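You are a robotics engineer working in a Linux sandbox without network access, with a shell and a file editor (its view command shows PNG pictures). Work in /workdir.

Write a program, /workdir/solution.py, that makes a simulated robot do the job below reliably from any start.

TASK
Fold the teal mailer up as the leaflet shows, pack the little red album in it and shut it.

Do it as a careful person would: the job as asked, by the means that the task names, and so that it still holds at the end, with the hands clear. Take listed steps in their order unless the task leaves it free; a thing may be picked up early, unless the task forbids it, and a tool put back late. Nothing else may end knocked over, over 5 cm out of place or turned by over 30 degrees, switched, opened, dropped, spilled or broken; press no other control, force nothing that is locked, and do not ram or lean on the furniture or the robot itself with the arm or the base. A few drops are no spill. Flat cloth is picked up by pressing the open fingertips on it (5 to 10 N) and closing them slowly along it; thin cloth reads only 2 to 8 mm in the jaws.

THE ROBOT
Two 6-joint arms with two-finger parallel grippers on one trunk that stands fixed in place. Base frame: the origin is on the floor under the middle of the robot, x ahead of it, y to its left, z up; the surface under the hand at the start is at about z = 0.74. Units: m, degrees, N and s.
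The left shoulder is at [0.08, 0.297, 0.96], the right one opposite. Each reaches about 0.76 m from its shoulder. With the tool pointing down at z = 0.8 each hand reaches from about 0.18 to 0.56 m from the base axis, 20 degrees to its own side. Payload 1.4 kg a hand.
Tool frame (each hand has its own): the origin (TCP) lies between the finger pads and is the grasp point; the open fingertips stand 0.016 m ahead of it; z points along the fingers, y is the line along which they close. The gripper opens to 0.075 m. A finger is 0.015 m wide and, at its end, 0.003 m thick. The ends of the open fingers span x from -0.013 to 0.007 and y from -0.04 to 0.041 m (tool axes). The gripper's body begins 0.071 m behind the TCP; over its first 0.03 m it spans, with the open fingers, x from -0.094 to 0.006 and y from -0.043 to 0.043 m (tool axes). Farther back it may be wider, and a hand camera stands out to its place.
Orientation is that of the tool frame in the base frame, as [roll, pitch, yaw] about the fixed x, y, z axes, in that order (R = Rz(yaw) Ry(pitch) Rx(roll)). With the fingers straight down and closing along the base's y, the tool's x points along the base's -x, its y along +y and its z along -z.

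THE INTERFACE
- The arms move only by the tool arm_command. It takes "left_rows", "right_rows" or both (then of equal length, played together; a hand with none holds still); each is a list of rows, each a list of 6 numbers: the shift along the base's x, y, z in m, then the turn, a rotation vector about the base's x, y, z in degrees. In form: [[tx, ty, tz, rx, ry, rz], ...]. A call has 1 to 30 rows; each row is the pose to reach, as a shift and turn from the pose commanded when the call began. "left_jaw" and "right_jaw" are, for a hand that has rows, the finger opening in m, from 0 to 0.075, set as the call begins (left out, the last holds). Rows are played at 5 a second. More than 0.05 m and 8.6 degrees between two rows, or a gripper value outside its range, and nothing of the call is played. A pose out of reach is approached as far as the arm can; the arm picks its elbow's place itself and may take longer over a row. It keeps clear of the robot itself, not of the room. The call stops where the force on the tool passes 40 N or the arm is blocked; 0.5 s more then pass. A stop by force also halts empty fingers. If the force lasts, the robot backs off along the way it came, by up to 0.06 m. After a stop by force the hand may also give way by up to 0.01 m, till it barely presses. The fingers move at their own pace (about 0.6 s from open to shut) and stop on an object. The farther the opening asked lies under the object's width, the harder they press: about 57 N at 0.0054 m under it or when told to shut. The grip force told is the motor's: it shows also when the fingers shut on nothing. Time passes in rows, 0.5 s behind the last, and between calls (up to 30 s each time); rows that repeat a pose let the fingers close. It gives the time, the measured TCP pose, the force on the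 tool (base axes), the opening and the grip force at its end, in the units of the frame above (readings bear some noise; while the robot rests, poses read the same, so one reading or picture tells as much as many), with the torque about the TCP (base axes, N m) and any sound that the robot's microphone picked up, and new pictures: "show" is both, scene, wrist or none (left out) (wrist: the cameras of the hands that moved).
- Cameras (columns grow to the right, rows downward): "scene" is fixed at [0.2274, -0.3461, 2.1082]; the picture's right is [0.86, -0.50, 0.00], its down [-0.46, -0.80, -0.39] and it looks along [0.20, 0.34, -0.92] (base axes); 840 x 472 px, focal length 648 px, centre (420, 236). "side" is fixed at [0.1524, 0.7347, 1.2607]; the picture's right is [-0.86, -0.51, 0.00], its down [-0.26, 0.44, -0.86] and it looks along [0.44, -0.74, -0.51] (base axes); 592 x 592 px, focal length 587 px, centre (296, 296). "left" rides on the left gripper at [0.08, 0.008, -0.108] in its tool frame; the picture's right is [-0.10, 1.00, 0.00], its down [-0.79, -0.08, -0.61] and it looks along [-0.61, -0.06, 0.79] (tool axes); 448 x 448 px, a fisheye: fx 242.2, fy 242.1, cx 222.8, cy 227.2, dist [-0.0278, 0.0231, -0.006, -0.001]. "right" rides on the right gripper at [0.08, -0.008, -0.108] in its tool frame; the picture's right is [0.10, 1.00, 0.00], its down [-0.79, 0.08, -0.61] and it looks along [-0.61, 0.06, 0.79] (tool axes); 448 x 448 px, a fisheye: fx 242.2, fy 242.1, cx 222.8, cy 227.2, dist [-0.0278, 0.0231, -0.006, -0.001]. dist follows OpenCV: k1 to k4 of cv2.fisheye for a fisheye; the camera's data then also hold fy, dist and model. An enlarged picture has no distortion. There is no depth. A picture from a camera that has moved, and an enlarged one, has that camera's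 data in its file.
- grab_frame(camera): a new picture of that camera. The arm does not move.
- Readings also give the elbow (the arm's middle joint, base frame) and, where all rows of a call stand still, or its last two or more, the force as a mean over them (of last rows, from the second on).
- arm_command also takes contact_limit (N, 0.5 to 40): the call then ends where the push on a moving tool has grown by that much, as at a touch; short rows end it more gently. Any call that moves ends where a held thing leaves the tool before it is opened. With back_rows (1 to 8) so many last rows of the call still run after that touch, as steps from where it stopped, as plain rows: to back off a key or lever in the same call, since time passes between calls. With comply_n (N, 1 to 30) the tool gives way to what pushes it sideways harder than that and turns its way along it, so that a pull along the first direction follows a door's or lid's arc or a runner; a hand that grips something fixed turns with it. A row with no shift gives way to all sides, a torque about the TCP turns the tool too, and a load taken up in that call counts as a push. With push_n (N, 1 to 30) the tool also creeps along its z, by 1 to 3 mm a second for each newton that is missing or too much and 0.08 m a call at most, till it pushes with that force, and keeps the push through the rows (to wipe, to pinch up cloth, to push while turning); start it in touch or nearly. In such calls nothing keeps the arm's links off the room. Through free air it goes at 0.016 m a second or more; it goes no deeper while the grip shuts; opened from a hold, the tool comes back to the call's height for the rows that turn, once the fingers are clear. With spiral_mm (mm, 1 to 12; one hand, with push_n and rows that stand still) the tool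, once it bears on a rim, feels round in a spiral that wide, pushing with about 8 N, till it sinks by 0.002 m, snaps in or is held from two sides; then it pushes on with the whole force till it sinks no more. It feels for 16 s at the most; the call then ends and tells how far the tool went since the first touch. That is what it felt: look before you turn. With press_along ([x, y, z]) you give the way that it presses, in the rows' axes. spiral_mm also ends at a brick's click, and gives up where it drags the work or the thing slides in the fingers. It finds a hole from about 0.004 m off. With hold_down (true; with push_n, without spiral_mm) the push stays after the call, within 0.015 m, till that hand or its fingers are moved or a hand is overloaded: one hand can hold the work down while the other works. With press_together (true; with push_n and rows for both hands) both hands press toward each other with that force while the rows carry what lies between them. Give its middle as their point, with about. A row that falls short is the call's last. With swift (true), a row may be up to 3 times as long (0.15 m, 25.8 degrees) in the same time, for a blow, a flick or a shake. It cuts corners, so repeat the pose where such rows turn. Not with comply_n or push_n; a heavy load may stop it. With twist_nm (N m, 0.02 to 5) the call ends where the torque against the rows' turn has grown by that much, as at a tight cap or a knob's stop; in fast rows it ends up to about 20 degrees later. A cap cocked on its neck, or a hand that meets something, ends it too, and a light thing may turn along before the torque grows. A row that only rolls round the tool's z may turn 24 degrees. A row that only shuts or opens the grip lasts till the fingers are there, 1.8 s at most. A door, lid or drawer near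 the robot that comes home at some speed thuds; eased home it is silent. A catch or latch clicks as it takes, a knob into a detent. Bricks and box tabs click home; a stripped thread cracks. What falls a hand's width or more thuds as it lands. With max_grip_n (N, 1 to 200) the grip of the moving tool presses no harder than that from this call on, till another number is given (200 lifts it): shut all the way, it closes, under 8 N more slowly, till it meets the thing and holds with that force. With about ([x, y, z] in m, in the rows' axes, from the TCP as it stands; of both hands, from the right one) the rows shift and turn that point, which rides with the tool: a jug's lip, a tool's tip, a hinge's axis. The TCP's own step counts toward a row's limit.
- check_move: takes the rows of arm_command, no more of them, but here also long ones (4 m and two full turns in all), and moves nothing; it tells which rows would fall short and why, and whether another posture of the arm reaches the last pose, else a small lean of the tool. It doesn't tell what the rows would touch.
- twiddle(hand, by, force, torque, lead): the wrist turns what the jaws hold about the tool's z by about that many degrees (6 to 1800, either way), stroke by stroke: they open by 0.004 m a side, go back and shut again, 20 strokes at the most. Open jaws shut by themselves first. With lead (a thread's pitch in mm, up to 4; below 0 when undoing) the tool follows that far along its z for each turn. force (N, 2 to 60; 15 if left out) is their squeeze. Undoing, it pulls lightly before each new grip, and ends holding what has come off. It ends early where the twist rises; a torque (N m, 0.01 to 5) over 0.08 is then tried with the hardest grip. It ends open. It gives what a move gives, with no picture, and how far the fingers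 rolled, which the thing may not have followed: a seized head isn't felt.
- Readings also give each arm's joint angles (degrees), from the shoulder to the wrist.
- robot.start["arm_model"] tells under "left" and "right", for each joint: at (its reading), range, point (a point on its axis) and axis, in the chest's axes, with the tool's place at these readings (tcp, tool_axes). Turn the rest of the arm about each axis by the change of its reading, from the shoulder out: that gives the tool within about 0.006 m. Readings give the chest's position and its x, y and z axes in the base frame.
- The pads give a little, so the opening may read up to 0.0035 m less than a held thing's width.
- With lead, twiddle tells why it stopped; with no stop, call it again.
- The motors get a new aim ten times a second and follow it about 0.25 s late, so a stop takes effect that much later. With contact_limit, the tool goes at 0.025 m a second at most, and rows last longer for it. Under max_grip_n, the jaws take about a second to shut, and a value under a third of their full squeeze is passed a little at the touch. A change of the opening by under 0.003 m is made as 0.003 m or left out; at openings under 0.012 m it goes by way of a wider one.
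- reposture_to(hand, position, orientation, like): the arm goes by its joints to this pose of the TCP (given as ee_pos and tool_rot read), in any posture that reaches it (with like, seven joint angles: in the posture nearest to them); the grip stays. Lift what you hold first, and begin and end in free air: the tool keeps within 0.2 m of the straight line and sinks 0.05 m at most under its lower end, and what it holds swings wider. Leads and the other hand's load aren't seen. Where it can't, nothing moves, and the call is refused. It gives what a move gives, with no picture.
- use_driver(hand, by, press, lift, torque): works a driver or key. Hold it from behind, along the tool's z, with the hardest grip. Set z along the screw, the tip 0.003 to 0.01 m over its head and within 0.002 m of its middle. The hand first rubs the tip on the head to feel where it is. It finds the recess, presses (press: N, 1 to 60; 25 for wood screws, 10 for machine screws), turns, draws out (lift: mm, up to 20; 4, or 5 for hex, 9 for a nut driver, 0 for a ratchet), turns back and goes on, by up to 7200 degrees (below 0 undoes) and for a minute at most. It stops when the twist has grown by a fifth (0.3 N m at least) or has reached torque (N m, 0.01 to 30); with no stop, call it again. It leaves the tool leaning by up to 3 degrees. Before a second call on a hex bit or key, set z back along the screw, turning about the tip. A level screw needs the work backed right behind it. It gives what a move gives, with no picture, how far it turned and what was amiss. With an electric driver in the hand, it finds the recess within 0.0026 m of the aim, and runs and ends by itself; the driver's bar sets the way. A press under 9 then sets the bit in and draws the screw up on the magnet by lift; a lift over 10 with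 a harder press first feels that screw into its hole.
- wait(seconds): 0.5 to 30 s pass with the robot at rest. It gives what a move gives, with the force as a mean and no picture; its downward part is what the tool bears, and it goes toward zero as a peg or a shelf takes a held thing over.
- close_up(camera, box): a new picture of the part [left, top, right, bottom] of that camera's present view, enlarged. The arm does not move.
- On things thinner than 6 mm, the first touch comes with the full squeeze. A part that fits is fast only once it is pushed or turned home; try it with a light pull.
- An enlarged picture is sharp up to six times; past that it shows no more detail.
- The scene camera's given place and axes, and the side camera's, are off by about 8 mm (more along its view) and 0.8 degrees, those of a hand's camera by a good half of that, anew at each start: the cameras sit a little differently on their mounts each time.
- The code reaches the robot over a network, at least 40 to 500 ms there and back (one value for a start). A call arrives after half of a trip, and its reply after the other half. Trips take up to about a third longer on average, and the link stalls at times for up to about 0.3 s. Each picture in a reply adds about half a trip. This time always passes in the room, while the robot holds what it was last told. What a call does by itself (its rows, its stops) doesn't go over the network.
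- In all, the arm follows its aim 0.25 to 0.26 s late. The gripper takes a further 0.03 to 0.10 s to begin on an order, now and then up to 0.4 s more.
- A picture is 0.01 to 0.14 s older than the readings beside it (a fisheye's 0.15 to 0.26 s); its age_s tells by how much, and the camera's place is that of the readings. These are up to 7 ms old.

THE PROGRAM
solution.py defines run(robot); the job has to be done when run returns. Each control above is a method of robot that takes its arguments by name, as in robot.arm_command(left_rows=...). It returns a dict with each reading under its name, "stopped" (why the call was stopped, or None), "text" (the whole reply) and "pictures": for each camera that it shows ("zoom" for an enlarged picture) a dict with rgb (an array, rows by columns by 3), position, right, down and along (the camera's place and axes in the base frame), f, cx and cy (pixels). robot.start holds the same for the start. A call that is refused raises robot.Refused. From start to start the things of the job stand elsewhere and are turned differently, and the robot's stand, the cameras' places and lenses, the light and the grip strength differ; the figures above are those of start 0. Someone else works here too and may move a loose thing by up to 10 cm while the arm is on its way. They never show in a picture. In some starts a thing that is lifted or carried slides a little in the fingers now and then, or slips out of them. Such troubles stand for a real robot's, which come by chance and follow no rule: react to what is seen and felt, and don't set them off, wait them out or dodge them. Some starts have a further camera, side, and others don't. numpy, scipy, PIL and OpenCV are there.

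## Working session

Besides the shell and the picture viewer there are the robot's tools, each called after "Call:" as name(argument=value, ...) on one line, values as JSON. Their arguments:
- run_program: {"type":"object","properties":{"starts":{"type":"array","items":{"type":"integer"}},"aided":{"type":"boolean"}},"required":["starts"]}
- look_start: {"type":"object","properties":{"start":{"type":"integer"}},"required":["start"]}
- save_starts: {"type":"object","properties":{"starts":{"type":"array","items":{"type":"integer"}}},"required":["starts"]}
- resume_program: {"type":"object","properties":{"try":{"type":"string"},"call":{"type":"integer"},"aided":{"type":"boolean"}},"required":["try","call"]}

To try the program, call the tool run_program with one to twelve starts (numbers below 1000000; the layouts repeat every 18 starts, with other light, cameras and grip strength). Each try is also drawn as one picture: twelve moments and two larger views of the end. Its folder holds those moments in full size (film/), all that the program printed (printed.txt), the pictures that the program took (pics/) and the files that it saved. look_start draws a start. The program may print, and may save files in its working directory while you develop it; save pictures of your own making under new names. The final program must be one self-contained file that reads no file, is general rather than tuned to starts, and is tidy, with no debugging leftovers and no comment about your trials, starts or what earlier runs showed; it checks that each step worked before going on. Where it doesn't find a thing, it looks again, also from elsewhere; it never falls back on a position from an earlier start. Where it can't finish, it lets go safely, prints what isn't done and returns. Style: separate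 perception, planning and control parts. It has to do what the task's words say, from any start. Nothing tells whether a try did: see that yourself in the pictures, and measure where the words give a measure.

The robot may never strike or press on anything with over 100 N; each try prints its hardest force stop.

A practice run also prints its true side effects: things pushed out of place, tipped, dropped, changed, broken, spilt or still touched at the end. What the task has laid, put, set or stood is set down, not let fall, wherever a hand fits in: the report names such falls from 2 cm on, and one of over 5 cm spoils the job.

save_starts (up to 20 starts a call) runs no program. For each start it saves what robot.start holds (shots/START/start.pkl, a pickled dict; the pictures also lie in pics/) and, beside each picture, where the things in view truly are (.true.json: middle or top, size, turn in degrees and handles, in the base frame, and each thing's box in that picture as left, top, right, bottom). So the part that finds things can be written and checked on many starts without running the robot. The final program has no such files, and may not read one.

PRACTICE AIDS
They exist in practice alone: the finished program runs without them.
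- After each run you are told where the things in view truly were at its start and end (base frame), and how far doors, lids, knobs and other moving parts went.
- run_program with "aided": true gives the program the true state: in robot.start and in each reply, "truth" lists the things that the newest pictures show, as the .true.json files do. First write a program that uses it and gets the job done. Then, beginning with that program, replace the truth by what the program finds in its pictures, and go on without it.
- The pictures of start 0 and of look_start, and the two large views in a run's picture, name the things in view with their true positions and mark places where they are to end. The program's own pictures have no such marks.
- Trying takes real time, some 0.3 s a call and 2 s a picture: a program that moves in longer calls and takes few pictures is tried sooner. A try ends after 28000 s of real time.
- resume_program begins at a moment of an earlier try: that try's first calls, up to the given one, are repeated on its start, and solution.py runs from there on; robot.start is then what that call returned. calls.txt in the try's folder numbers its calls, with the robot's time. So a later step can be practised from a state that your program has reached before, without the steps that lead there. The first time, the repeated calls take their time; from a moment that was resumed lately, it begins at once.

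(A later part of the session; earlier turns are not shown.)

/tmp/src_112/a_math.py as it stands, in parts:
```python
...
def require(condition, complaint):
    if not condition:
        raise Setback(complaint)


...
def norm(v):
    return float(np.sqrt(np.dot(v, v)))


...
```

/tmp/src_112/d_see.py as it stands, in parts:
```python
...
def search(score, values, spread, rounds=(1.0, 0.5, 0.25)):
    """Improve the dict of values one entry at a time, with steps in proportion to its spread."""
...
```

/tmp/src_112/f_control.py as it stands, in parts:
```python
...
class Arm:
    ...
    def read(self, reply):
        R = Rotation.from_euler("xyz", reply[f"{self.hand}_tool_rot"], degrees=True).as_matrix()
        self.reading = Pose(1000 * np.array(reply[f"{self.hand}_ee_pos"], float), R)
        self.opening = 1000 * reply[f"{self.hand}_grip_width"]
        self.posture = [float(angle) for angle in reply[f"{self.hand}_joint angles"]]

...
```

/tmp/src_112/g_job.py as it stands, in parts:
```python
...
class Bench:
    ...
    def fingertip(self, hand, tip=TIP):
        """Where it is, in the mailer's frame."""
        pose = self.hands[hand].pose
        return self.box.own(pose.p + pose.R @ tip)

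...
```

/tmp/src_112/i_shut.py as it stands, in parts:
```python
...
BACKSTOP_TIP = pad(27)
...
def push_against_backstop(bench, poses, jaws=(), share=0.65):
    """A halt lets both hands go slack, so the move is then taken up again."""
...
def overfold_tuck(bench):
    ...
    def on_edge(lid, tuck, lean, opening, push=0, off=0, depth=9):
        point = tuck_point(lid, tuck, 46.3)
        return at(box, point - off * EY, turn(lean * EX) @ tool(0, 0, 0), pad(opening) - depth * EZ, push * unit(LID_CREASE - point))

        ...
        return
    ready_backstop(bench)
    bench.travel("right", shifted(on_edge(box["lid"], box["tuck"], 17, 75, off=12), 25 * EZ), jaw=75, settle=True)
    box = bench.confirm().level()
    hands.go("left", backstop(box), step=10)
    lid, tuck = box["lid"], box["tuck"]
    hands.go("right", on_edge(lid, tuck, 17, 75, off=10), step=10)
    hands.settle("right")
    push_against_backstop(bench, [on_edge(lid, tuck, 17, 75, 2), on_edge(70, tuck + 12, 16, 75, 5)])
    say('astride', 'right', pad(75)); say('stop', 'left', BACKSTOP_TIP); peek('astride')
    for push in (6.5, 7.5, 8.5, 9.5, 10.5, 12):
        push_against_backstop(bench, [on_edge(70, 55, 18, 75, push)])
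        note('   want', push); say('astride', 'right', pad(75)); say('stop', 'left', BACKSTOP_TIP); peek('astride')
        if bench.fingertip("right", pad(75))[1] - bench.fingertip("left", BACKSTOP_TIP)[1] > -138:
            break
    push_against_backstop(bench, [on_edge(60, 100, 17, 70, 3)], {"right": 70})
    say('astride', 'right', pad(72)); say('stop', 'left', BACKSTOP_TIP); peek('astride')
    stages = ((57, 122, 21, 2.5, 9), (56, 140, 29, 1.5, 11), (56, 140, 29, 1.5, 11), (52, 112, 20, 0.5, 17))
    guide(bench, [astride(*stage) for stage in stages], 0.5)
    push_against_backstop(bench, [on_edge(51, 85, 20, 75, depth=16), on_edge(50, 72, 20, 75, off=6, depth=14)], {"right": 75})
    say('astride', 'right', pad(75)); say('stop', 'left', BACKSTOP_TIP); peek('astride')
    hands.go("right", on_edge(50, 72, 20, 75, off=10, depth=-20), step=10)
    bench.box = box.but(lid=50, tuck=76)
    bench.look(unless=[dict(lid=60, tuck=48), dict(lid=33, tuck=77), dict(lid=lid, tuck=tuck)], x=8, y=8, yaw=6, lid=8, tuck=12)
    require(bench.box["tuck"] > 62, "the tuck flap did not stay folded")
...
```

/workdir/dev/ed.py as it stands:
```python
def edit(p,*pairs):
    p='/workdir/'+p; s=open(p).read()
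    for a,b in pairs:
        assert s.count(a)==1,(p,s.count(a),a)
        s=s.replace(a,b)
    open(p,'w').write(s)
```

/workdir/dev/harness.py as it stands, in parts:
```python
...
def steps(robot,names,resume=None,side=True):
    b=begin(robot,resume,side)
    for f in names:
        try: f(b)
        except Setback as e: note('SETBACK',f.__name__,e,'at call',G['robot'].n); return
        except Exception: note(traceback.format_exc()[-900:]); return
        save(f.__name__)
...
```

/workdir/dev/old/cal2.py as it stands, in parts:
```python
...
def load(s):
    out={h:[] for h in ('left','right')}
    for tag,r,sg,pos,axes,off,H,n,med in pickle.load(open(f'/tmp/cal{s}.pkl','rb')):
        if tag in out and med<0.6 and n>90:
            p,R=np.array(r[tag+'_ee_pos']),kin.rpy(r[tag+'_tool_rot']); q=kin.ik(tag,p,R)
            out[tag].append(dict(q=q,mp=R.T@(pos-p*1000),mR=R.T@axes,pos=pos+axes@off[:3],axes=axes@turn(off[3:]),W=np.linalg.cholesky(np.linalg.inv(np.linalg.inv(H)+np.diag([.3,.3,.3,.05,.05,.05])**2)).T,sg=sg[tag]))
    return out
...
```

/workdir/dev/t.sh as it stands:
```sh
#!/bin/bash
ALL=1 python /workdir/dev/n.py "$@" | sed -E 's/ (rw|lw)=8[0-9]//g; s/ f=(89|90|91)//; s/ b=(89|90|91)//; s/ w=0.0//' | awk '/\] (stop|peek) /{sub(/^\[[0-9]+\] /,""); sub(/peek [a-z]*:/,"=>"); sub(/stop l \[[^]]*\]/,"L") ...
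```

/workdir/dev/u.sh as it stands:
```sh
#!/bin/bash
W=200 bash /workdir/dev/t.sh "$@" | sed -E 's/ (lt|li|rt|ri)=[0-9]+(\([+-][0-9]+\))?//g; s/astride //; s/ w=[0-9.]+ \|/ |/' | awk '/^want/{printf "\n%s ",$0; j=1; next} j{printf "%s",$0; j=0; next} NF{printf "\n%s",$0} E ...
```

```bash
cd /workdir; cut -c1-170 runs/115_start106/notes.txt | tail -13;  S=102,105,110,109 bash dev/u.sh 111 bend_tuck | awk '/^##/{c=0} {c++} c<26' | cut -c1-165
```

```text
  [321] peek squeeze:  f=90 b=83 lfe=90 li=113 lo=90 lbe=90 lt=67
  [322] lever l [-93 -14  14] e=[-4 -1 -2] F=[-5  0 16] w=15.6
  [323] peek lever:  f=90 b=83 lfe=90 li=109 lo=90 lbe=90 lt=72
  [324] lever l [-93 -15  14] e=[-3 -2 -3] F=[-6  2 20] w=15.6
  [325] peek lever:  f=90 b=83 lfe=90 li=108 lo=90 lbe=90 lt=72
  [333] look [373  26] -92 z1 p-0 r0 n745 b8 | dxy=[1 0] dyaw=1 tilt=0 f=90 b=83 lfe=90 li=108(-18) lo=90 lbe=90 lt=70(+19)
  [336] seat l [-86 -12  56] e=[2 1 0] F=[ 1  0 16] w=0.0
  [337] peek seat:  f=90 b=83 lfe=87 li=70 lo=53 lbe=91 lt=49
  [343] seat l [-84 -16  55] e=[ 2 -3 -1] F=[ 1 -1 15] w=0.0
  [344] peek seat:  f=90 b=84 lfe=87 li=68 lo=57 lbe=102 lt=51
  [348] seat l [-92 -14  55] e=[-2 -1 -2] F=[-1 -2 17] w=0.0
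  [349] peek seat:  f=90 b=83 lfe=87 li=69 lo=51 lbe=92 lt=51
SETBACK fold_left_wall the left wall's tabs did not click home at call 351

## start102
[553] [426 23] -49 n551 b2 | l=74 t=25
[559] r [-2 -89 75] e=[-2 2 3] F=[0 -7 0] | L e=[-2 -2 -3] F=[2 6 -2] w=27.2 | => tilt=4 l=72 t=36
want 6.5 [561] r [-2 -77 64] e=[-2 6 6] F=[0 -7 3] | L e=[-2 -1 -3] F=[1 5 -2] w=27.4 | => tilt=6 l=72 t=50
want 7.5 [563] r [-2 -72 65] e=[-2 10 7] F=[-1 -6 2] | L e=[-2 0 -3] F=[0 8 -1] w=27.4 | => tilt=7 l=71 t=56
[565] r [-2 -49 68] e=[-2 5 10] F=[0 -7 2] | L e=[-2 8 -3] F=[-1 3 0] w=27.2 | => tilt=16 l=70 t=81
want [-1. -12. 16.] [567] r [-1 -34 78] e=[-1 0 16] F=[-1 -3 5] | L e=[-1 12 -1] F=[-1 2 -1] w=27.2 | => tilt=19 f=92 b=92 l=67 t=88
want [-0. -21. 21.] [569] r [0 -21 86] e=[-1 -9 29] F=[-1 -11 16] | L e=[-1 17 -1] F=[-1 8 1] w=27.4 | => tilt=24 f=92 b=92 l=68 t=86
want [-1. -23. 18.] [571] r [0 -6 83] e=[-1 -5 36] F=[0 -20 20] | L e=[2 33 0] F=[0 10 1] w=27.4 | => tilt=23 f=92 b=92 l=68 t=86
want [1. -11. 1.] [573] r [1 -12 65] e=[0 -1 21] F=[1 -9 7] | L e=[3 35 -1] F=[-1 6 -1] w=27.4 | => tilt=16 b=92 l=70 t=89
[575] r [0 -68 94] e=[0 1 4] F=[0 3 0] | L e=[2 9 4] F=[0 2 -1] w=27.2 | => l=56 t=46
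[581] [437 28] -48 n596 b2 |(-3) l=56 t=46
SETBACK overfold_tuck the tuck flap did not stay folded
[592] [438 29] -48 n382 b5 | dxy=[0 2](+6)(-3) l=56 t=46
=== recover 592
[599] [437 28] -47 n523 b3 |(-3) l=56 t=46
[602] wedge r [3 -74 35] e=[3 1 6] F=[0 -6 5] | L e=[-1 -2 -4] F=[1 8 0] w=27.4 | => f=92 b=92 l=86 t=60
[608] [439 28] -47 n547 b3 |(-3)(-4) l=69 t=50
=== bend_tuck 608
[615] [439 28] -47 n550 b2 |(-4) l=68 t=50
[618] r [0 -67 62] e=[-1 12 10] F=[0 -7 0] | L e=[-2 -3 -4] F=[-3 1 -2] w=27.4 | => tilt=4 l=66 t=84
want 6.5 [620] r [1 -58 73] e=[0 23 18] F=[0 0 0] | L e=[-2 -3 -3] F=[1 5 -2] w=27.4 | => tilt=10 l=66 t=90
[622] r [0 -52 63] e=[-1 2 4] F=[0 -6 0] | L e=[-1 -2 -2] F=[3 4 -2] w=27.2 | => tilt=9 l=65 t=98
want [0. 2. 4.] [624] r [1 -34 66] e=[0 1 4] F=[-1 0 -1] | L e=[-1 -1 -2] F=[0 2 -1] w=27.2 | => tilt=8 l=59 t=116
! 626 ['stopped in row 4 (right hand): the held thing left the tool; the commanded pose is now the measured one']
## start105
[577] [425 23] -49 z2 n519 b1 | l=74(-3) t=26
[581] r [-2 -86 67] e=[-2 5 -1] F=[0 -7 1] | L e=[0 1 -1] F=[0 3 0] w=27.2 | => tilt=3 l=70 t=41
want 6.5 [583] r [-4 -43 69] e=[-4 37 18] F=[-1 -4 1] | L e=[-1 -7 1] F=[3 4 0] w=27.2 | => l=48 t=24
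[585] r [-5 -43 63] e=[-5 11 7] F=[-1 -7 2] | L e=[-1 -4 2] F=[1 3 -1] w=27.0 | => tilt=3 l=48 t=36
want [-5. 7. 8.] [587] r [-4 -30 67] e=[-5 5 8] F=[-1 -1 4] | L e=[-1 -1 3] F=[0 2 0] w=27.0 | => tilt=2 l=42 t=46
want [-3. 8. 11.] [589] r [-3 -11 73] e=[-5 10 15] F=[-1 -1 4] | L e=[0 -1 6] F=[0 1 0] w=27.0 | => l=36 t=57
want [-3. 8. 8.] [591] r [-3 -10 70] e=[-6 14 18] F=[-1 0 5] | L e=[0 -1 6] F=[0 3 -1] w=27.2 | => l=37 t=60
want [-1. 3. -4.] [593] r [-1 -34 56] e=[-7 15 9] F=[-1 -3 3] | L e=[1 1 6] F=[1 1 -1] w=27.2 | => tilt=2 l=48 t=44
[595] r [2 -67 88] e=[2 3 1] F=[0 3 0] | L e=[0 0 6] F=[0 0 -1] w=27.2 | => l=50 t=28
[601] [425 20] -50 n617 b1 | l=50 t=28
SETBACK overfold_tuck the tuck flap did not stay folded
[612] [424 20] -50 n516 b1 | dxy=[-2 -1] l=50(-11)(+3) t=28(-3)
=== recover 612
[622] [424 19] -49 n581 b2 | dxy=[-2 -1] l=50(-11) t=28
[625] wedge r [2 -77 26] e=[2 -1 -1] F=[0 -5 3] | L e=[-1 -1 -3] F=[2 7 2] w=27.2 | => b=92 l=85 t=62 f=92
[631] [424 18] -49 n586 b1 | l=79(-12) t=33
=== bend_tuck 631
[639] [424 18] -49 z2 n582 b1 | l=74(-15) t=33
[645] r [-3 -67 73] e=[-4 20 12] F=[-1 -4 0] | L e=[0 -1 -1] F=[0 2 0] w=27.2 | => l=55 t=35
want 6.5 [647] r [-4 -42 74] e=[-4 38 22] F=[0 0 -1] | L e=[-2 -8 0] F=[-1 1 0] w=27.2 | => l=46 t=30
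[649] r [-6 -42 64] e=[-6 12 8] F=[0 -6 1] | L e=[-1 -5 1] F=[1 1 1] w=27.0 | => tilt=2 l=43 t=43
want [-5. 12. 10.] [651] r [-5 -27 70] e=[-5 7 10] F=[-2 0 3] | L e=[-1 -4 3] F=[0 1 -1] w=27.0 | => l=36 t=53
want [-3. 11. 10.] [653] r [-3 -11 72] e=[-6 13 15] F=[-2 1 3] | L e=[-1 -3 4] F=[0 0 -1] w=27.2 | => l=31 t=69
want [-3. 9. 8.] [655] r [-3 -12 70] e=[-7 16 18] F=[-2 0 4] | L e=[-1 -3 4] F=[0 0 0] w=27.2 | => l=33 t=68
## start109
[523] [426 19] -49 n528 b1 | l=75 t=27(-6)(-3)
[526] r [-1 -90 71] e=[-1 0 0] F=[0 -7 1] | L e=[0 -1 -4] F=[2 6 -1] w=27.2 | => tilt=2 l=70 t=46
want 6.5 [528] r [-1 -77 63] e=[-1 6 4] F=[0 -3 3] | L e=[1 0 -4] F=[1 8 0] w=27.2 | => tilt=4 l=69 t=70
want 7.5 [530] r [-1 -60 67] e=[-2 21 10] F=[0 -3 1] | L e=[0 -1 -4] F=[0 4 0] w=27.3 | => tilt=3 l=62 t=95
[532] r [-2 -48 62] e=[-2 5 3] F=[0 -5 0] | L e=[-1 -3 -2] F=[1 2 0] w=27.1 | => l=58 t=116
want [-1. 0. 0.] [534] r [-1 -36 63] e=[-1 -2 0] F=[-1 0 0] | L e=[0 -2 -1] F=[0 2 -2] w=27.2 | => l=56 t=126
want [-0. -4. -2.] [536] r [0 -23 63] e=[-1 -5 -2] F=[0 0 0] | L e=[0 -1 0] F=[-1 0 0] w=27.1 | => l=56 t=140
want [-1. -3. -2.] [538] r [-1 -22 63] e=[-2 -5 -3] F=[0 -5 2] | L e=[1 -1 0] F=[-2 1 0] w=27.1 | => l=56 t=141
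want [-0. -1. 1.] [540] r [0 -38 66] e=[-2 -3 -1] F=[0 -4 0] | L e=[3 1 0] F=[1 2 -2] w=27.1 | => l=51 t=117
[542] r [1 -68 92] e=[1 0 1] F=[-1 3 0] | L e=[2 1 0] F=[1 3 -1] w=26.9 | => l=50 t=71
[548] [425 17] -48 n512 b1 | l=50 t=70
=== overfold_tuck 548
[555] [425 16] -48 n491 b1 | l=50 t=70
[558] flap r [0 -38 93] e=[-1 4 4] F=[1 -5 1] | L e=[0 -2 -2] F=[2 6 -1] w=27.1 | => l=54 t=125
want [-0. -1. -0.] [560] r [0 -45 83] e=[0 -2 0] F=[1 -1 4] | L e=[0 -1 -2] F=[0 1 -1] w=27.1 | => l=57 t=117
want [-0. 0. 1.] [562] r [0 -45 77] e=[0 -1 1] F=[1 -1 3] | L e=[0 -1 -2] F=[0 2 0] w=27.1 | => l=60 t=120
want [-0. 2. 4.] [564] r [0 -45 73] e=[0 0 4] F=[0 -3 5] | L e=[0 -2 -2] F=[0 1 -1] w=27.1 | => l=63 t=120
want [-0. 4. 2.] [566] r [0 -45 65] e=[-1 4 6] F=[0 -2 6] | L e=[0 -2 -2] F=[0 1 -1] w=27.1 | => l=68 t=124
want [-0. 4. 3.] [568] r [0 -46 60] e=[-1 7 7] F=[0 -3 6] | L e=[0 -2 -2] F=[2 3 -1] w=27.1 | => l=72 t=123
want [0. 4. 1.] [570] r [0 -47 58] e=[0 9 8] F=[0 0 1] | L e=[0 -2 -2] F=[0 3 -1] w=27.1 | => l=73 t=123
[572] open r [-1 -64 67] e=[-2 4 3] F=[0 -3 0] | => l=68 t=102
[578] [420 14] -47 n582 b1 |(-3) l=68 t=102
=== enter_tuck 578
[586] [421 15] -47 n483 b18 |(-3) l=68 t=102
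## start110
[576] [420 25] -48 n558 b1 | l=79(-5) t=28
[580] r [-3 -62 82] e=[-3 25 16] F=[0 -2 -1] | L e=[-1 -4 -3] F=[1 3 0] w=27.0 | => l=52 t=27
want 6.5 [582] r [-4 -39 77] e=[-4 40 24] F=[-1 -2 2] | L e=[-2 -7 -1] F=[0 2 0] w=27.2 | => l=47 t=24
[584] r [-4 -42 67] e=[-4 11 10] F=[-1 -6 1] | L e=[-2 -4 0] F=[1 3 -1] w=27.0 | => tilt=2 l=46 t=37
want [-4. 8. 11.] [586] r [-3 -28 72] e=[-4 6 11] F=[0 -1 3] | L e=[-1 -1 1] F=[1 4 -1] w=27.0 | => l=40 t=48
want [-3. 10. 12.] [588] r [-3 -8 75] e=[-5 13 17] F=[-1 1 4] | L e=[0 -1 2] F=[1 2 -1] w=27.2 | => l=31 t=69
want [-4. 9. 10.] [590] r [-4 -9 73] e=[-7 16 21] F=[-1 0 4] | L e=[0 -1 2] F=[0 0 -1] w=27.2 | => l=33 t=69
want [-0. 5. -2.] [592] r [0 -32 60] e=[-6 18 14] F=[-1 -3 2] | L e=[0 0 2] F=[0 0 -1] w=27.2 | => l=44 t=51
[594] r [3 -67 91] e=[2 2 2] F=[0 3 -1] | L e=[0 1 1] F=[1 2 -1] w=27.2 | => l=47 t=36
[600] [421 24] -48 n610 b1 | l=47 t=36(-9)
SETBACK overfold_tuck the tuck flap did not stay folded
[611] [421 25] -48 n400 b11 | l=47 t=36
=== recover 611
[617] [421 24] -48 n514 b5 | l=47 t=36
[620] wedge r [1 -79 32] e=[1 -4 5] F=[0 -6 4] | L e=[-1 -4 -5] F=[1 6 0] w=27.4 | => b=92 l=85 f=92 t=62
[626] [420 22] -48 n580 b3 | l=76(-4) t=36
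=== bend_tuck 626
[631] [420 22] -48 n542 b1 | l=74 t=36
[634] r [0 -81 64] e=[0 5 2] F=[0 -8 0] | L e=[0 -1 -6] F=[0 4 -1] w=27.4 | => l=65 t=62
want 6.5 [636] r [0 -73 62] e=[0 10 5] F=[1 -2 0] | L e=[0 -1 -5] F=[1 7 0] w=27.4 | => l=63 t=75
[638] r [-1 -53 61] e=[-1 0 2] F=[0 -6 1] | L e=[1 0 -3] F=[1 4 0] w=27.2 | => l=58 t=102
want [-0. -1. 3.] [640] r [0 -35 64] e=[0 -1 3] F=[0 0 -1] | L e=[1 0 -2] F=[0 2 -1] w=27.2 | => l=53 t=121
want [-0. -0. 1.] [642] r [0 -18 65] e=[0 -1 2] F=[-1 1 1] | L e=[1 -1 -2] F=[0 0 0] w=27.2 | => l=51 t=139
want [-0. 1. 0.] [644] r [0 -17 64] e=[0 0 2] F=[0 -2 3] | L e=[1 -1 -1] F=[-1 0 0] w=27.2 | => l=51 t=139
```

```bash
cd /workdir; python - <<'EOF'
import glob,re
for d in sorted(glob.glob('runs/101_*')+glob.glob('runs/11[01]_*')):
    L=open(d+'/notes.txt').read().split('\n'); out=[]; on=False
    for l in L:
        if 'peek back over' in l: on=True
        if not on: continue
        m=re.search(r' b=(\d+)',l)
        if l.startswith('==='): out.append('|')
        elif m: out.append((re.search(r'peek (\w)',l) or [0,''])[1]+m[1])
        if 'peek lever' in l: break
    print(d[5:].ljust(13),*out)
EOF
```

```text
101_start1    82 | 82 82 82 68 | n92 83 83 82 | o83 m84 d86 s86 l86
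101_start10   82 | 82 82 82 66 | n92 82 82 82 | o82 m84 d87 s87 l87
101_start11   82 | 82 82 82 68 | n92 83 82 82 | o83 m84 d86 s86 88 | 88 88 | o88 m88 d88 s88 88 | 88 88 | o88 m88 d88 s88 88 | 88 88 | o88 m88 d88 s88
101_start13  
101_start4    82 | 82 82 82 67 | n92 83 82 82 | o82 m84 d86 s86 l86
101_start7    82 | 82 82 82 69 | n92 83 82 82 | o83 m84 d85 s85 l85
110_start11   82 | 82 82 82 66 | n92 83 82 82 | o82 m84 d86 s83 l84
110_start12   81 | 81 81 81 68 | n92 83 82 82 | o82 m83 d85 s85 l85
110_start13   81 | 81 81 81 66 | n92 83 82 82 | o82 m84 d85 s86 l86
110_start15   81 | 81 80 80 66 | n92 83 82 82 | o83 m84 d86 s83 l84
110_start2    81 | 81 81 81 71 | n92 83 82 82 | o83 m85 d86 s86 l86
110_start8    b138 82 | 82 82 82 68 | n92 83 82 82 | o83 m84 d85 s84 l84
111_start100  b138 81 | 81 81 81 69 | n92 83 82 82 | o83 m84 d86 s84 l84
111_start101  82 | 82 82 82 69 | n92 83 82 82 | o82 m84 d86 s85 l85
111_start102  82 | 82 82 82 67 | n92 83 82 82 | o83 m84 d85 s84 l84
111_start103  81 | 81 81 81 68 | n92 82 82 81 | o82 m84 d85 s83 l83
111_start104  81 | 81 81 81 69 | 83 81 81 | o82 m83 d86 s86 l86
111_start105  81 | 81 81 81 68 | n92 83 82 82 | o83 m84 d85 s84 l85
111_start106  82 | 82 82 82 69 | n92 83 81 81 | o82 m83 d85 s83 l84
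111_start107  82 | 82 82 82 69 | n92 83 82 82 | o82 m84 d85 s84 l84
111_start108  81 | 81 81 81 69 | n92 82 82 82 | o83 m84 d86 s84 l84
111_start109  82 | 82 82 82 65 | n92 83 82 82 | o82 m83 d86 s86 l86
111_start110  82 | 82 82 82 69 | n92 83 82 82 | o83 m84 d85 s86 l86
111_start111  81 | 81 81 81 66 | n92 83 82 82 | o83 m84 d86 s83 l84
```

```bash
cd /workdir; grep -h -B2 -A2 "peek back over" runs/110_start8/notes.txt runs/111_start100/notes.txt runs/111_start103/notes.txt | cut -c1-170; grep -h "peek back over" runs/0[89]*/notes.txt runs/1*/notes.txt | cut -c1-100 | tail -40 | grep "b=" | head
```

```text
  [188] over l [-91 -47  53] e=[-3  1  3] F=[1 3 6] w=2.3
  [188] over r [ 39 -61  -1] e=[ 0  3 -7] F=[ 0 -3 -5] w=2.3
  [189] peek back over: tilt=35 f=46 lt=16 lbe=-5 b=138 l=10
  [198] look [372  32] -92 z1 p-0 r-0 n749 b4 | dxy=[0 0] dyaw=-0 tilt=0 f=82 lt=16(+3) b=82
=== fold_back_wall done at call 198
--
  [201] over l [-93 -47  52] e=[-4  0  3] F=[-1  1  7] w=2.3
  [201] over r [ 40 -64  -3] e=[ 0  1 -8] F=[ 0 -3 -5] w=2.3
  [202] peek back over: tilt=36 b=138 l=9 lbe=-5 lt=16 f=46
  [211] look [370  31] -91 z1 p-1 r-0 n814 b4 | dxy=[1 0] dyaw=0 tilt=0 b=81 lt=16(+3) f=82
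=== fold_back_wall done at call 211
--
  [185] over l [-90 -50  49] e=[-2 -3  0] F=[ 0 -2  7] w=2.1
  [185] over r [ 50 -70  -2] e=[  0   1 -12] F=[-1 -4 -6] w=2.3
  [186] peek back over: tilt=33 f=50 lt=22 lbe=-4 lw=-4 l=7
  [195] look [372  31] -92 z0 p-0 r0 n742 b4 | dxy=[0 1] dyaw=0 tilt=0 f=81 lt=22 b=81
=== fold_back_wall done at call 195
  [200] peek back over: tilt=32 f=52 lt=17 b=136 l=9
  [216] peek back over: tilt=32 lt=20 f=52 b=137 l=9
  [198] peek back over: tilt=37 f=44 l=14 b=138 lt=17
  [198] peek back over: tilt=35 f=47 lt=23 b=138 lbe=-5 l=10
  [193] peek back over: tilt=38 lt=22 f=44 lbe=-4 b=138 l=12
  [201] peek back over: tilt=33 b=137 lbe=-4 lt=16 f=48 l=7 lw=-6
  [180] peek back over: tilt=35 lt=16 lbe=-5 f=46 b=138 l=9
  [183] peek back over: tilt=36 f=45 lt=20 lbe=-5 b=139 l=11
  [189] peek back over: tilt=35 f=46 lt=16 lbe=-5 b=138 l=10
  [202] peek back over: tilt=36 b=138 l=9 lbe=-5 lt=16 f=46
```

```bash
cd /workdir; grep -H "=== bend_tuck" runs/111_start{102,105,110}/notes.txt; python - <<'EOF'
import sys; sys.path.insert(0,'dev')
from ed import edit
edit('src/i_shut.py',
('on_edge(70, tuck + 12, 16, 75, 5)])','on_edge(77, tuck + 12, 16, 75, 5)])'),
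('''[on_edge(70, 55, 18, 75, push)])''','''[on_edge(73, 55, 18, 75, push)])'''),
('''        if bench.fingertip("right", pad(75))[1] - bench.fingertip("left", BACKSTOP_TIP)[1] > -138:
            break
    push_against_backstop(bench, [on_edge(60, 100, 17, 70, 3)], {"right": 70})
''','''        span = bench.fingertip("left", BACKSTOP_TIP)[1] - bench.fingertip("right", pad(75))[1]
        if span < 134:
            break
    require(span > 108, "the tuck flap's edge slid up the finger")
    push_against_backstop(bench, [on_edge(65, 80, 17, 75, 4.5), on_edge(60, 100, 17, 70, 3)], {"right": 70})
'''))
EOF
cat > solution.py <<'EOF'
import sys; sys.path.insert(0,'/workdir/dev')
from harness import *
def run(robot):
    import glob
    p=np.array(robot.start['left_ee_pos']+robot.start['right_ee_pos'])*1000; best=[]
    for name,n in eval(open('/workdir/dev/resume.txt').read()):
        st=pickle.load(open(f'/workdir/runs/{name}/state_{n}.pkl','rb'))
        best.append((norm(np.r_[st['arms']['left'].reading.p,st['arms']['right'].reading.p]-p),(name,n)))
    steps(robot,[overfold_tuck],resume=min(best)[1])
EOF
```

```text
runs/111_start102/notes.txt:=== bend_tuck done at call 546
runs/111_start102/notes.txt:=== bend_tuck done at call 608
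runs/111_start105/notes.txt:=== bend_tuck done at call 569
runs/111_start105/notes.txt:=== bend_tuck done at call 631
runs/111_start105/notes.txt:=== bend_tuck done at call 692
runs/111_start110/notes.txt:=== bend_tuck done at call 570
runs/111_start110/notes.txt:=== bend_tuck done at call 626
```

```bash
cd /workdir; echo "[('111_start102',546),('111_start105',569),('111_start110',570),('111_start105',631)]" > dev/resume.txt
```

```text
(no output)
```

Call:
resume_program(try="111_start102", call=546, aided=true)

```text
start 102: the program ran to its end; ended at 838 s after 37 calls; force stops 0; side effects: swap box lid is still touched; picture: runs/116_start102/film.png
truly, at the start (base frame, m): teal mailer middle [0.403, -0.002, 0.741], turned -78.0 degrees; little red album middle [0.63, -0.173, 0.751], turned -137.0 degrees; teal mailer inside top [0.407, -0.001, 0.743], turned -78.0 degrees; teal mailer left front ear middle [0.298, 0.094, 0.741], turned to -0.0 degrees (shut 90.0, open 0.0); teal mailer left wall top middle [0.373, 0.145, 0.741], turned to 0.0 degrees (shut 90.0, open 0.0); teal mailer left outer wall middle [0.379, 0.115, 0.741], turned to -0.0 degrees (shut 90.0, open 0.0); teal mailer left inner wall middle [0.367, 0.173, 0.741], turned to 0.0 degrees (shut 90.0, open 0.0); teal mailer right front ear middle [0.344, -0.133, 0.741], turned to -0.0 degrees (shut 90.0, open 0.0); teal mailer right inner wall middle [0.439, -0.178, 0.741], turned to 0.0 degrees (shut 90.0, open 0.0); teal mailer right wall top middle [0.434, -0.149, 0.741], turned to 0.0 degrees (shut 90.0, open 0.0); teal mailer right outer wall middle [0.428, -0.12, 0.741], turned to -0.0 degrees (shut 90.0, open 0.0); teal mailer front wall middle [0.32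, -0.019, 0.741], turned to 0.0 degrees (shut 90.0, open 0.0); teal mailer left back ear middle [0.463, 0.128, 0.741], turned to 0.0 degrees (shut 90.0, open 0.0); teal mailer right back ear middle [0.509, -0.099, 0.741], turned to 0.0 degrees (shut 90.0, open 0.0); teal mailer back wall middle [0.487, 0.015, 0.741], turned to -0.0 degrees (shut 90.0, open 0.0); teal mailer left lid wing middle [0.55, 0.131, 0.741], turned to 0.0 degrees (shut 90.0, open 0.0)
truly, at the end (base frame, m): teal mailer middle [0.412, 0.004, 0.742], turned -47.0 degrees; little red album middle [0.441, -0.014, 0.754], turned 44.0 degrees; teal mailer inside top [0.415, 0.007, 0.743], turned -47.0 degrees; teal mailer tuck flap middle [0.399, -0.008, 0.903], turned to 39.4 degrees (shut 90.0, open 0.0); teal mailer back wall middle [0.456, 0.044, 0.768], turned to 90.4 degrees (shut 90.0, open 0.0); teal mailer lid middle [0.435, 0.025, 0.845], turned to 28.4 degrees (shut 90.0, open 0.0); teal mailer left back ear middle [0.375, 0.092, 0.767], turned to 89.5 degrees (shut 90.0, open 0.0); teal mailer left lid wing middle [0.364, 0.076, 0.837], turned to 78.5 degrees (shut 90.0, open 0.0); teal mailer right lid wing middle [0.488, -0.053, 0.839], turned to 54.6 degrees (shut 90.0, open 0.0); teal mailer left wall top middle [0.351, 0.07, 0.795], turned to 81.9 degrees (shut 90.0, open 0.0); teal mailer right back ear middle [0.498, -0.04, 0.767], turned to 89.5 degrees (shut 90.0, open 0.0); teal mailer left inner wall middle [0.354, 0.067, 0.769], turned to 97.3 degrees (shut 90.0, open 0.0); teal mailer front wall middle [0.369, -0.036, 0.768], turned to 90.6 degrees (shut 90.0, open 0.0); teal mailer left outer wall middle [0.349, 0.073, 0.768], turned to 89.5 degrees (shut 90.0, open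 0.0); teal mailer right wall top middle [0.474, -0.062, 0.794], turned to 95.0 degrees (shut 90.0, open 0.0); teal mailer right inner wall middle [0.471, -0.06, 0.768], turned to 85.4 degrees (shut 90.0, open 0.0)
truly, parts that move: teal mailer left front ear turns from 90 (shut) to 0 (open) degrees: -0 at the start, -11 to 144.5 on the way, 89.5 at the end; teal mailer left wall top turns from 90 (shut) to 0 (open) degrees: 0 at the start, -0.4 to 93.8 on the way, 81.9 at the end; teal mailer left outer wall turns from 90 (shut) to 0 (open) degrees: -0 at the start, -0.1 to 90.5 on the way, 89.5 at the end; teal mailer left inner wall turns from 90 (shut) to 0 (open) degrees: 0 at the start, -1.6 to 110.1 on the way, 97.3 at the end; teal mailer right front ear turns from 90 (shut) to 0 (open) degrees: -0 at the start, -11 to 141.4 on the way, 89.5 at the end; teal mailer right inner wall turns from 90 (shut) to 0 (open) degrees: 0 at the start, 0 to 110.7 on the way, 85.4 at the end; teal mailer right wall top turns from 90 (shut) to 0 (open) degrees: 0 at the start, 0 to 99.5 on the way, 95 at the end; teal mailer right outer wall turns from 90 (shut) to 0 (open) degrees: -0 at the start, -1.3 to 90.5 on the way, 89.5 at the end
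```

Call:
resume_program(try="111_start105", call=569, aided=true)

```text
start 105: the program ran to its end; ended at 983 s after 35 calls; force stops 0; side effects: none; picture: runs/117_start105/film.png
truly, at the start (base frame, m): teal mailer middle [0.268, 0.124, 0.741], turned -29.0 degrees; little red album middle [0.551, -0.06, 0.751], turned 160.0 degrees; teal mailer inside top [0.27, 0.128, 0.743], turned -29.0 degrees; teal mailer back wall middle [0.309, 0.2, 0.741], turned to -0.0 degrees (shut 90.0, open 0.0); teal mailer lid middle [0.349, 0.273, 0.741], turned to -0.0 degrees (shut 90.0, open 0.0); teal mailer right back ear middle [0.41, 0.143, 0.741], turned to 0.0 degrees (shut 90.0, open 0.0); teal mailer right lid wing middle [0.439, 0.226, 0.741], turned to 0.0 degrees (shut 90.0, open 0.0); teal mailer left lid wing middle [0.261, 0.323, 0.741], turned to 0.0 degrees (shut 90.0, open 0.0); teal mailer left back ear middle [0.207, 0.254, 0.741], turned to 0.0 degrees (shut 90.0, open 0.0); teal mailer tuck flap middle [0.388, 0.343, 0.741], turned to -0.0 degrees (shut 90.0, open 0.0); teal mailer right outer wall middle [0.373, 0.067, 0.741], turned to -0.0 degrees (shut 90.0, open 0.0); teal mailer right wall top middle [0.4, 0.053, 0.741], turned to 0.0 degrees (shut 90.0, open 0.0); teal mailer left outer wall middle [0.163, 0.182, 0.741], turned to -0.0 degrees (shut 90.0, open 0.0); teal mailer right inner wall middle [0.425, 0.038, 0.741], turned to 0.0 degrees (shut 90.0, open 0.0); teal mailer front wall middle [0.227, 0.05, 0.741], turned to 0.0 degrees (shut 90.0, open 0.0); teal mailer left wall top middle [0.137, 0.196, 0.741], turned to 0.0 degrees (shut 90.0, open 0.0)
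truly, at the end (base frame, m): teal mailer middle [0.42, 0.015, 0.741], turned -49.0 degrees; little red album middle [0.442, -0.001, 0.754], turned -139.0 degrees; teal mailer inside top [0.423, 0.018, 0.743], turned -49.0 degrees; teal mailer tuck flap middle [0.394, -0.007, 0.876], turned to 72.2 degrees (shut 90.0, open 0.0); teal mailer back wall middle [0.464, 0.054, 0.768], turned to 90.5 degrees (shut 90.0, open 0.0); teal mailer lid middle [0.437, 0.03, 0.84], turned to 37.9 degrees (shut 90.0, open 0.0); teal mailer left back ear middle [0.385, 0.105, 0.766], turned to 89.5 degrees (shut 90.0, open 0.0); teal mailer left lid wing middle [0.37, 0.083, 0.829], turned to 85.0 degrees (shut 90.0, open 0.0); teal mailer left wall top middle [0.361, 0.083, 0.795], turned to 85.7 degrees (shut 90.0, open 0.0); teal mailer left inner wall middle [0.363, 0.08, 0.769], turned to 93.5 degrees (shut 90.0, open 0.0); teal mailer right lid wing middle [0.479, -0.044, 0.829], turned to 84.9 degrees (shut 90.0, open 0.0); teal mailer right back ear middle [0.503, -0.032, 0.766], turned to 89.5 degrees (shut 90.0, open 0.0); teal mailer left outer wall middle [0.358, 0.086, 0.768], turned to 89.5 degrees (shut 90.0, open 0.0); teal mailer right wall top middle [0.479, -0.053, 0.795], turned to 86.5 degrees (shut 90.0, open 0.0); teal mailer right inner wall middle [0.476, -0.05, 0.769], turned to 92.7 degrees (shut 90.0, open 0.0); teal mailer front wall middle [0.375, -0.023, 0.768], turned to 90.6 degrees (shut 90.0, open 0.0)
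truly, parts that move: teal mailer back wall turns from 90 (shut) to 0 (open) degrees: -0 at the start, -0 to 92.3 on the way, 90.5 at the end; teal mailer lid turns from 90 (shut) to 0 (open) degrees: -0 at the start, -0 to 86.7 on the way, 37.9 at the end; teal mailer right back ear turns from 90 (shut) to 0 (open) degrees: 0 at the start, -1.1 to 143.4 on the way, 89.5 at the end; teal mailer right lid wing turns from 90 (shut) to 0 (open) degrees: 0 at the start, -1.4 to 95.2 on the way, 84.9 at the end; teal mailer left lid wing turns from 90 (shut) to 0 (open) degrees: 0 at the start, -2.8 to 96.5 on the way, 85 at the end; teal mailer left back ear turns from 90 (shut) to 0 (open) degrees: 0 at the start, -10.3 to 152.2 on the way, 89.5 at the end; teal mailer tuck flap turns from 90 (shut) to 0 (open) degrees: -0 at the start, -18.2 to 128.9 on the way, 72.2 at the end; teal mailer right outer wall turns from 90 (shut) to 0 (open) degrees: -0 at the start, -1.1 to 90.5 on the way, 89.4 at the end
```

Call:
resume_program(try="111_start110", call=570, aided=true)

```text
start 110: the program ran to its end; ended at 945 s after 35 calls; force stops 0; side effects: none; picture: runs/118_start110/film.png
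truly, at the start (base frame, m): teal mailer middle [0.348, 0.107, 0.741], turned -29.0 degrees; little red album middle [0.642, -0.091, 0.751], turned -81.0 degrees; teal mailer inside top [0.35, 0.111, 0.743], turned -29.0 degrees; teal mailer back wall middle [0.389, 0.182, 0.741], turned to -0.0 degrees (shut 90.0, open 0.0); teal mailer left back ear middle [0.286, 0.236, 0.741], turned to 0.0 degrees (shut 90.0, open 0.0); teal mailer left outer wall middle [0.243, 0.164, 0.741], turned to -0.0 degrees (shut 90.0, open 0.0); teal mailer lid middle [0.429, 0.256, 0.741], turned to -0.0 degrees (shut 90.0, open 0.0); teal mailer left lid wing middle [0.341, 0.306, 0.741], turned to 0.0 degrees (shut 90.0, open 0.0); teal mailer left wall top middle [0.216, 0.179, 0.741], turned to 0.0 degrees (shut 90.0, open 0.0); teal mailer left inner wall middle [0.191, 0.193, 0.741], turned to 0.0 degrees (shut 90.0, open 0.0); teal mailer right back ear middle [0.49, 0.126, 0.741], turned to 0.0 degrees (shut 90.0, open 0.0); teal mailer front wall middle [0.307, 0.032, 0.741], turned to 0.0 degrees (shut 90.0, open 0.0); teal mailer left front ear middle [0.206, 0.088, 0.741], turned to -0.0 degrees (shut 90.0, open 0.0); teal mailer right lid wing middle [0.519, 0.209, 0.741], turned to 0.0 degrees (shut 90.0, open 0.0); teal mailer right outer wall middle [0.453, 0.05, 0.741], turned to -0.0 degrees (shut 90.0, open 0.0); teal mailer tuck flap middle [0.467, 0.327, 0.741], turned to -0.0 degrees (shut 90.0, open 0.0)
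truly, at the end (base frame, m): teal mailer middle [0.419, 0.023, 0.741], turned -48.0 degrees; little red album middle [0.438, 0.009, 0.754], turned 41.0 degrees; teal mailer inside top [0.422, 0.026, 0.743], turned -48.0 degrees; teal mailer tuck flap middle [0.392, -0.002, 0.874], turned to 70.6 degrees (shut 90.0, open 0.0); teal mailer back wall middle [0.463, 0.062, 0.768], turned to 90.7 degrees (shut 90.0, open 0.0); teal mailer lid middle [0.435, 0.037, 0.839], turned to 39.3 degrees (shut 90.0, open 0.0); teal mailer left back ear middle [0.383, 0.112, 0.766], turned to 89.5 degrees (shut 90.0, open 0.0); teal mailer left lid wing middle [0.368, 0.089, 0.827], turned to 85.3 degrees (shut 90.0, open 0.0); teal mailer left wall top middle [0.359, 0.09, 0.795], turned to 85.9 degrees (shut 90.0, open 0.0); teal mailer left inner wall middle [0.361, 0.087, 0.769], turned to 93.3 degrees (shut 90.0, open 0.0); teal mailer left outer wall middle [0.357, 0.092, 0.768], turned to 89.5 degrees (shut 90.0, open 0.0); teal mailer right lid wing middle [0.48, -0.035, 0.827], turned to 85.3 degrees (shut 90.0, open 0.0); teal mailer right back ear middle [0.504, -0.022, 0.766], turned to 89.5 degrees (shut 90.0, open 0.0); teal mailer front wall middle [0.376, -0.017, 0.768], turned to 90.6 degrees (shut 90.0, open 0.0); teal mailer right wall top middle [0.48, -0.044, 0.795], turned to 87.4 degrees (shut 90.0, open 0.0); teal mailer right inner wall middle [0.477, -0.041, 0.769], turned to 91.8 degrees (shut 90.0, open 0.0)
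truly, parts that move: teal mailer back wall turns from 90 (shut) to 0 (open) degrees: -0 at the start, -0 to 92.3 on the way, 90.7 at the end; teal mailer left back ear turns from 90 (shut) to 0 (open) degrees: 0 at the start, -10.1 to 152 on the way, 89.5 at the end; teal mailer left outer wall turns from 90 (shut) to 0 (open) degrees: -0 at the start, -0 to 90.5 on the way, 89.5 at the end; teal mailer lid turns from 90 (shut) to 0 (open) degrees: -0 at the start, -0.1 to 87.9 on the way, 39.3 at the end; teal mailer left lid wing turns from 90 (shut) to 0 (open) degrees: 0 at the start, -3.3 to 95 on the way, 85.3 at the end; teal mailer left wall top turns from 90 (shut) to 0 (open) degrees: 0 at the start, -0.2 to 95.3 on the way, 85.9 at the end; teal mailer left inner wall turns from 90 (shut) to 0 (open) degrees: 0 at the start, -0.6 to 112 on the way, 93.3 at the end; teal mailer right back ear turns from 90 (shut) to 0 (open) degrees: 0 at the start, -0.9 to 139.2 on the way, 89.5 at the end
```

```bash
cd /workdir; for r in 116 117 118; do bash dev/u.sh $r | cut -c1-150; done
```

```text
## start102
[553] [426 23] -49 n552 b2 | l=74 t=25
[559] r [-2 -90 56] e=[-2 2 3] F=[0 -6 2] | L e=[-1 -3 -4] F=[0 3 0] w=27.2 | => l=73 t=39
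want 6.5 [561] r [-2 -79 56] e=[-2 4 6] F=[0 -5 3] | L e=[-1 0 -4] F=[0 6 -1] w=27.4 | => tilt=3 l=73 t=52
want 7.5 [563] r [-1 -75 56] e=[-1 8 6] F=[0 -6 1] | L e=[-1 0 -4] F=[0 7 0] w=27.4 | => tilt=4 l=72 t=58
want 8.5 [565] r [-2 -60 59] e=[-2 22 11] F=[0 -6 1] | L e=[-1 0 -4] F=[1 6 -1] w=27.4 | => tilt=5 l=66 t=81
[567] r [-7 -34 69] e=[-7 18 12] F=[0 -4 1] | L e=[-2 -5 2] F=[2 2 -1] w=27.2 | => l=40 t=45
want [-6. 15. 10.] [569] r [-6 -23 71] e=[-6 10 10] F=[-1 1 1] | L e=[-2 -4 3] F=[-1 1 0] w=26.9 | => l=36 t=57
want [-5. 13. 13.] [571] r [-6 -8 77] e=[-9 16 18] F=[-1 2 3] | L e=[-2 -4 2] F=[2 3 0] w=26.9 | => l=29 t=71 lw=79 rw=60
want [-5. 14. 13.] [573] r [-6 -7 76] e=[-11 23 24] F=[-2 4 3] | L e=[-2 -4 2] F=[3 2 -1] w=26.9 | => l=29 t=73 lw=79 rw=58
want [-1. 9. 5.] [575] r [-1 -31 67] e=[-10 25 23] F=[0 -2 3] | L e=[-2 -4 2] F=[0 0 -1] w=26.9 | => l=29 t=68 lw=79 rw=57
[577] r [-2 -66 92] e=[-2 3 2] F=[1 3 0] | L e=[-2 -3 2] F=[2 2 -1] w=26.9 | => l=28 t=39 lw=79 rw=55
[583] [408 6] -47 n584 b4 | l=28 t=39 lw=78 rw=55(+33)
SETBACK overfold_tuck the tuck flap did not stay folded at call 583

## start105
[577] [425 23] -49 z2 n557 b1 | l=74 t=26(-3)
[580] r [-1 -91 52] e=[-1 1 3] F=[0 -9 2] | L e=[0 -1 -1] F=[2 6 -1] w=27.3 | => l=72 t=41
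want 6.5 [582] r [0 -80 53] e=[-1 5 6] F=[-1 -6 2] | L e=[0 2 -2] F=[-1 6 0] w=27.4 | => tilt=3 l=72 t=53
want 7.5 [584] r [1 -70 54] e=[0 13 8] F=[0 -6 1] | L e=[1 4 -1] F=[-3 4 -1] w=27.4 | => tilt=5 l=71 t=64
want 8.5 [586] r [1 -53 59] e=[0 29 14] F=[0 -5 1] | L e=[0 -1 0] F=[0 4 0] w=27.3 | => tilt=2 l=57 t=97
[588] r [0 -47 59] e=[-1 7 3] F=[-1 -5 0] | L e=[-1 -1 0] F=[1 2 0] w=27.2 | => l=53 t=106
want [-0. 9. 5.] [590] r [0 -27 64] e=[0 7 5] F=[-1 0 0] | L e=[0 -1 2] F=[2 3 0] w=27.0 | => l=45 t=121
want [1. 9. 6.] [592] r [1 -11 68] e=[1 11 8] F=[0 2 1] | L e=[-1 -2 3] F=[0 1 -1] w=27.0 | => l=37 t=129
want [0. 8. 6.] [594] r [0 -12 67] e=[1 14 11] F=[0 3 0] | L e=[0 -2 4] F=[1 1 -1] w=27.0 | => l=37 t=128
want [-1. 4. 1.] [596] r [-1 -36 61] e=[-1 15 9] F=[-1 -1 1] | L e=[0 -2 4] F=[1 1 -1] w=27.0 | => l=38 t=72
[598] r [0 -67 87] e=[0 4 0] F=[-1 2 1] | L e=[1 -1 4] F=[2 2 1] w=27.0 | => l=38 t=72
[604] [420 17] -49 n610 b1 | l=38 t=72
=== overfold_tuck 604

## start110
[578] [420 26] -48 n510 b1 | t=28 l=79(-6)
[581] r [-1 -86 54] e=[0 5 4] F=[0 -7 2] | L e=[0 1 -7] F=[-1 3 -1] w=27.4 | => tilt=3 t=44 l=76
want 6.5 [583] r [0 -77 55] e=[0 6 5] F=[0 -3 1] | L e=[-1 3 -7] F=[1 7 0] w=27.4 | => tilt=5 t=54 l=76
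want 7.5 [585] r [0 -75 55] e=[0 8 6] F=[0 -4 0] | L e=[-1 3 -7] F=[2 8 -2] w=27.6 | => tilt=6 t=58 l=75
want 8.5 [587] r [0 -59 59] e=[-1 22 12] F=[0 -2 -1] | L e=[-1 1 -5] F=[1 6 1] w=27.4 | => tilt=3 t=88 l=64
[589] r [-1 -47 62] e=[-2 7 3] F=[0 -6 -1] | L e=[0 0 -3] F=[2 4 -1] w=27.2 | => t=104 l=53
want [-1. 4. 4.] [591] r [-1 -29 66] e=[-1 4 4] F=[-1 0 0] | L e=[0 1 -1] F=[3 4 -1] w=27.0 | => t=117 l=47
want [-1. 6. 6.] [593] r [-1 -10 70] e=[-1 9 8] F=[-2 1 2] | L e=[0 1 0] F=[1 1 -1] w=27.0 | => t=130 l=40
want [-1. 6. 5.] [595] r [-1 -10 69] e=[-2 12 10] F=[0 0 1] | L e=[0 1 0] F=[0 2 0] w=27.2 | => t=130 l=40
want [-1. 5. -1.] [597] r [-1 -31 62] e=[-2 14 7] F=[1 -2 2] | L e=[0 1 0] F=[3 3 0] w=27.2 | => t=71 l=39
[599] r [2 -66 90] e=[2 2 0] F=[1 3 0] | L e=[0 1 0] F=[2 2 -1] w=27.2 | => t=71 l=39
[605] [418 22] -48 n542 b2 | t=71 l=39(+3)(+4)
=== overfold_tuck 605
```

```bash
cd /workdir; cat > dev/depth.py <<'EOF'
import glob,re,sys,numpy as np
r=np.radians
for pat in sys.argv[1:]:
  for d in sorted(glob.glob(f'/workdir/runs/{pat}_*')):
    L=open(d+'/notes.txt').read().split('\n'); on=not any('calib' in l for l in L); out=[]; tip=None
    for l in L:
        if l.startswith('=== bend_tuck'): on=True; out=[]
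        if not on: continue
        g=lambda k,dflt=0:float((re.search(r' %s=(-?\d+)'%k,l) or [0,dflt])[1])
        if '] look' in l and not out: out.append('(%s %s)'%tuple((re.search(r' %s=(\S+)'%k,l) or [0,'?'])[1] for k in 'lt'))
        m=re.search(r'astride r \[(.*?)\]',l)
        if m: tip=np.array(m[1].split(),float)
        m=re.search(r'stop l \[(.*?)\]',l)
        if m: lz=float(m[1].split()[2])
        if 'peek astride' in l:
            a,t,ti=g('l'),g('t'),g('tilt'); y=59-114.4*np.sin(r(a))-46.3*np.sin(r(a+t)); z=54.8+114.4*np.cos(r(a))+46.3*np.cos(r(a+t))
            z=z*np.cos(r(ti))+(60-y)*np.sin(r(ti))
            out.append(f"{a:.0f}/{t:.0f}{'^%d'%ti if ti>3 else ''}:{z-tip[2]:.0f}")
        if l.startswith('=== overfold') or 'SETBACK overfold' in l: print(d.split('/')[-1].replace('start','').ljust(7),*out[:-2],f'Lz{lz:.0f}','OK' if l[0]=='=' else 'FAIL'); on=False
EOF
python dev/depth.py 110 111 116 117 118
```

```text
110_11  (73 29(-5)) 70/42:11 70/59:9 67/70:8 63/96^4:10 57/117:9 55/138:10 55/139:11 Lz47 OK
110_12  (74 28) 71/44:2 69/70:4 62/95:4 60/113:5 60/127:4 59/140:7 59/140:8 Lz46 OK
110_13  (71 29) 70/42:7 69/60:4 67/69:7 60/98:9 55/116:11 52/148:15 52/136:14 Lz47 OK
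110_15  (77 27) 72/41:12 72/54:10 70/63:10 62/96:11 57/116:9 56/135:9 56/135:9 Lz44 OK
110_2   (74 30(+5)) 72/47:9 71/55^4:10 56/95:9 53/117:15 52/127:15 49/141:20 49/141:20 Lz50 OK
110_8   (75 37) 65/61:7 62/74:7 61/89:7 56/110:6 60/131:4 62/135:4 Lz60 OK
111_101 (74 29) 69/42:18 68/54^4:19 66/60^4:20 63/87^11:20 54/113^7:20 40/130:27 40/129:28 Lz48 OK
111_102 (74 25) 72/36^4:11 72/50^6:17 71/56^7:17 70/81^16:19 67/88^19:17 68/86^24:17 68/86^23:18 Lz51 FAIL
111_102 (68 50) 66/84^4:8 66/90^10:7 65/98^9:14 59/116^8:15 51/139:15 51/139:15 Lz46 OK
111_104 (76 34) 71/57^4:8 69/69^4:7 68/86^7:9 64/107:1 66/132:0 66/135:2 Lz46 OK
111_105 (74 26) 70/41:18 48/24:77 48/36:80 42/46:79 36/57:72 37/60:71 Lz51 FAIL
111_105 (74 33) 55/35:47 46/30:71 43/43:82 36/53:78 31/69:73 33/68:72 Lz49 FAIL
111_105 (78 37) 64/63:14 62/74:14 58/100:13 53/118:15 49/137:20 50/138:19 Lz45 OK
111_107 (74 28) 70/46:10 69/65:9 61/91:9 58/111:10 56/121:11 53/138:14 53/139:15 Lz46 OK
111_108 (72 31) 69/46:5 68/60:9 65/72:8 62/94:8 56/114:6 57/135:7 57/136:9 Lz44 OK
111_109 (75 27) 70/46:8 69/70^4:7 62/95:5 58/116:7 56/126:9 56/140:11 56/141:11 Lz46 OK
111_110 (79 28) 52/27:52 47/24:71 46/37:77 40/48:72 31/69:70 33/69:68 Lz47 FAIL
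111_110 (74 36) 65/62:11 63/75:10 58/102:11 53/121:14 51/139:16 51/139:17 Lz46 OK
116_102 (74 25) 73/39:15 73/52:13 72/58^4:14 66/81^5:15 40/45:77 36/57:74 29/71:70 29/73:69 Lz48 FAIL
117_105 (74 26) 72/41:20 72/53:18 71/64^5:17 57/97:21 53/106:21 45/121:27 37/129:33 37/128:34 Lz49 OK
118_110 (79 28) 76/44:13 76/54^5:10 75/58^6:13 64/88:12 53/104:19 47/117:22 40/130:27 40/130:28 Lz45 OK
```

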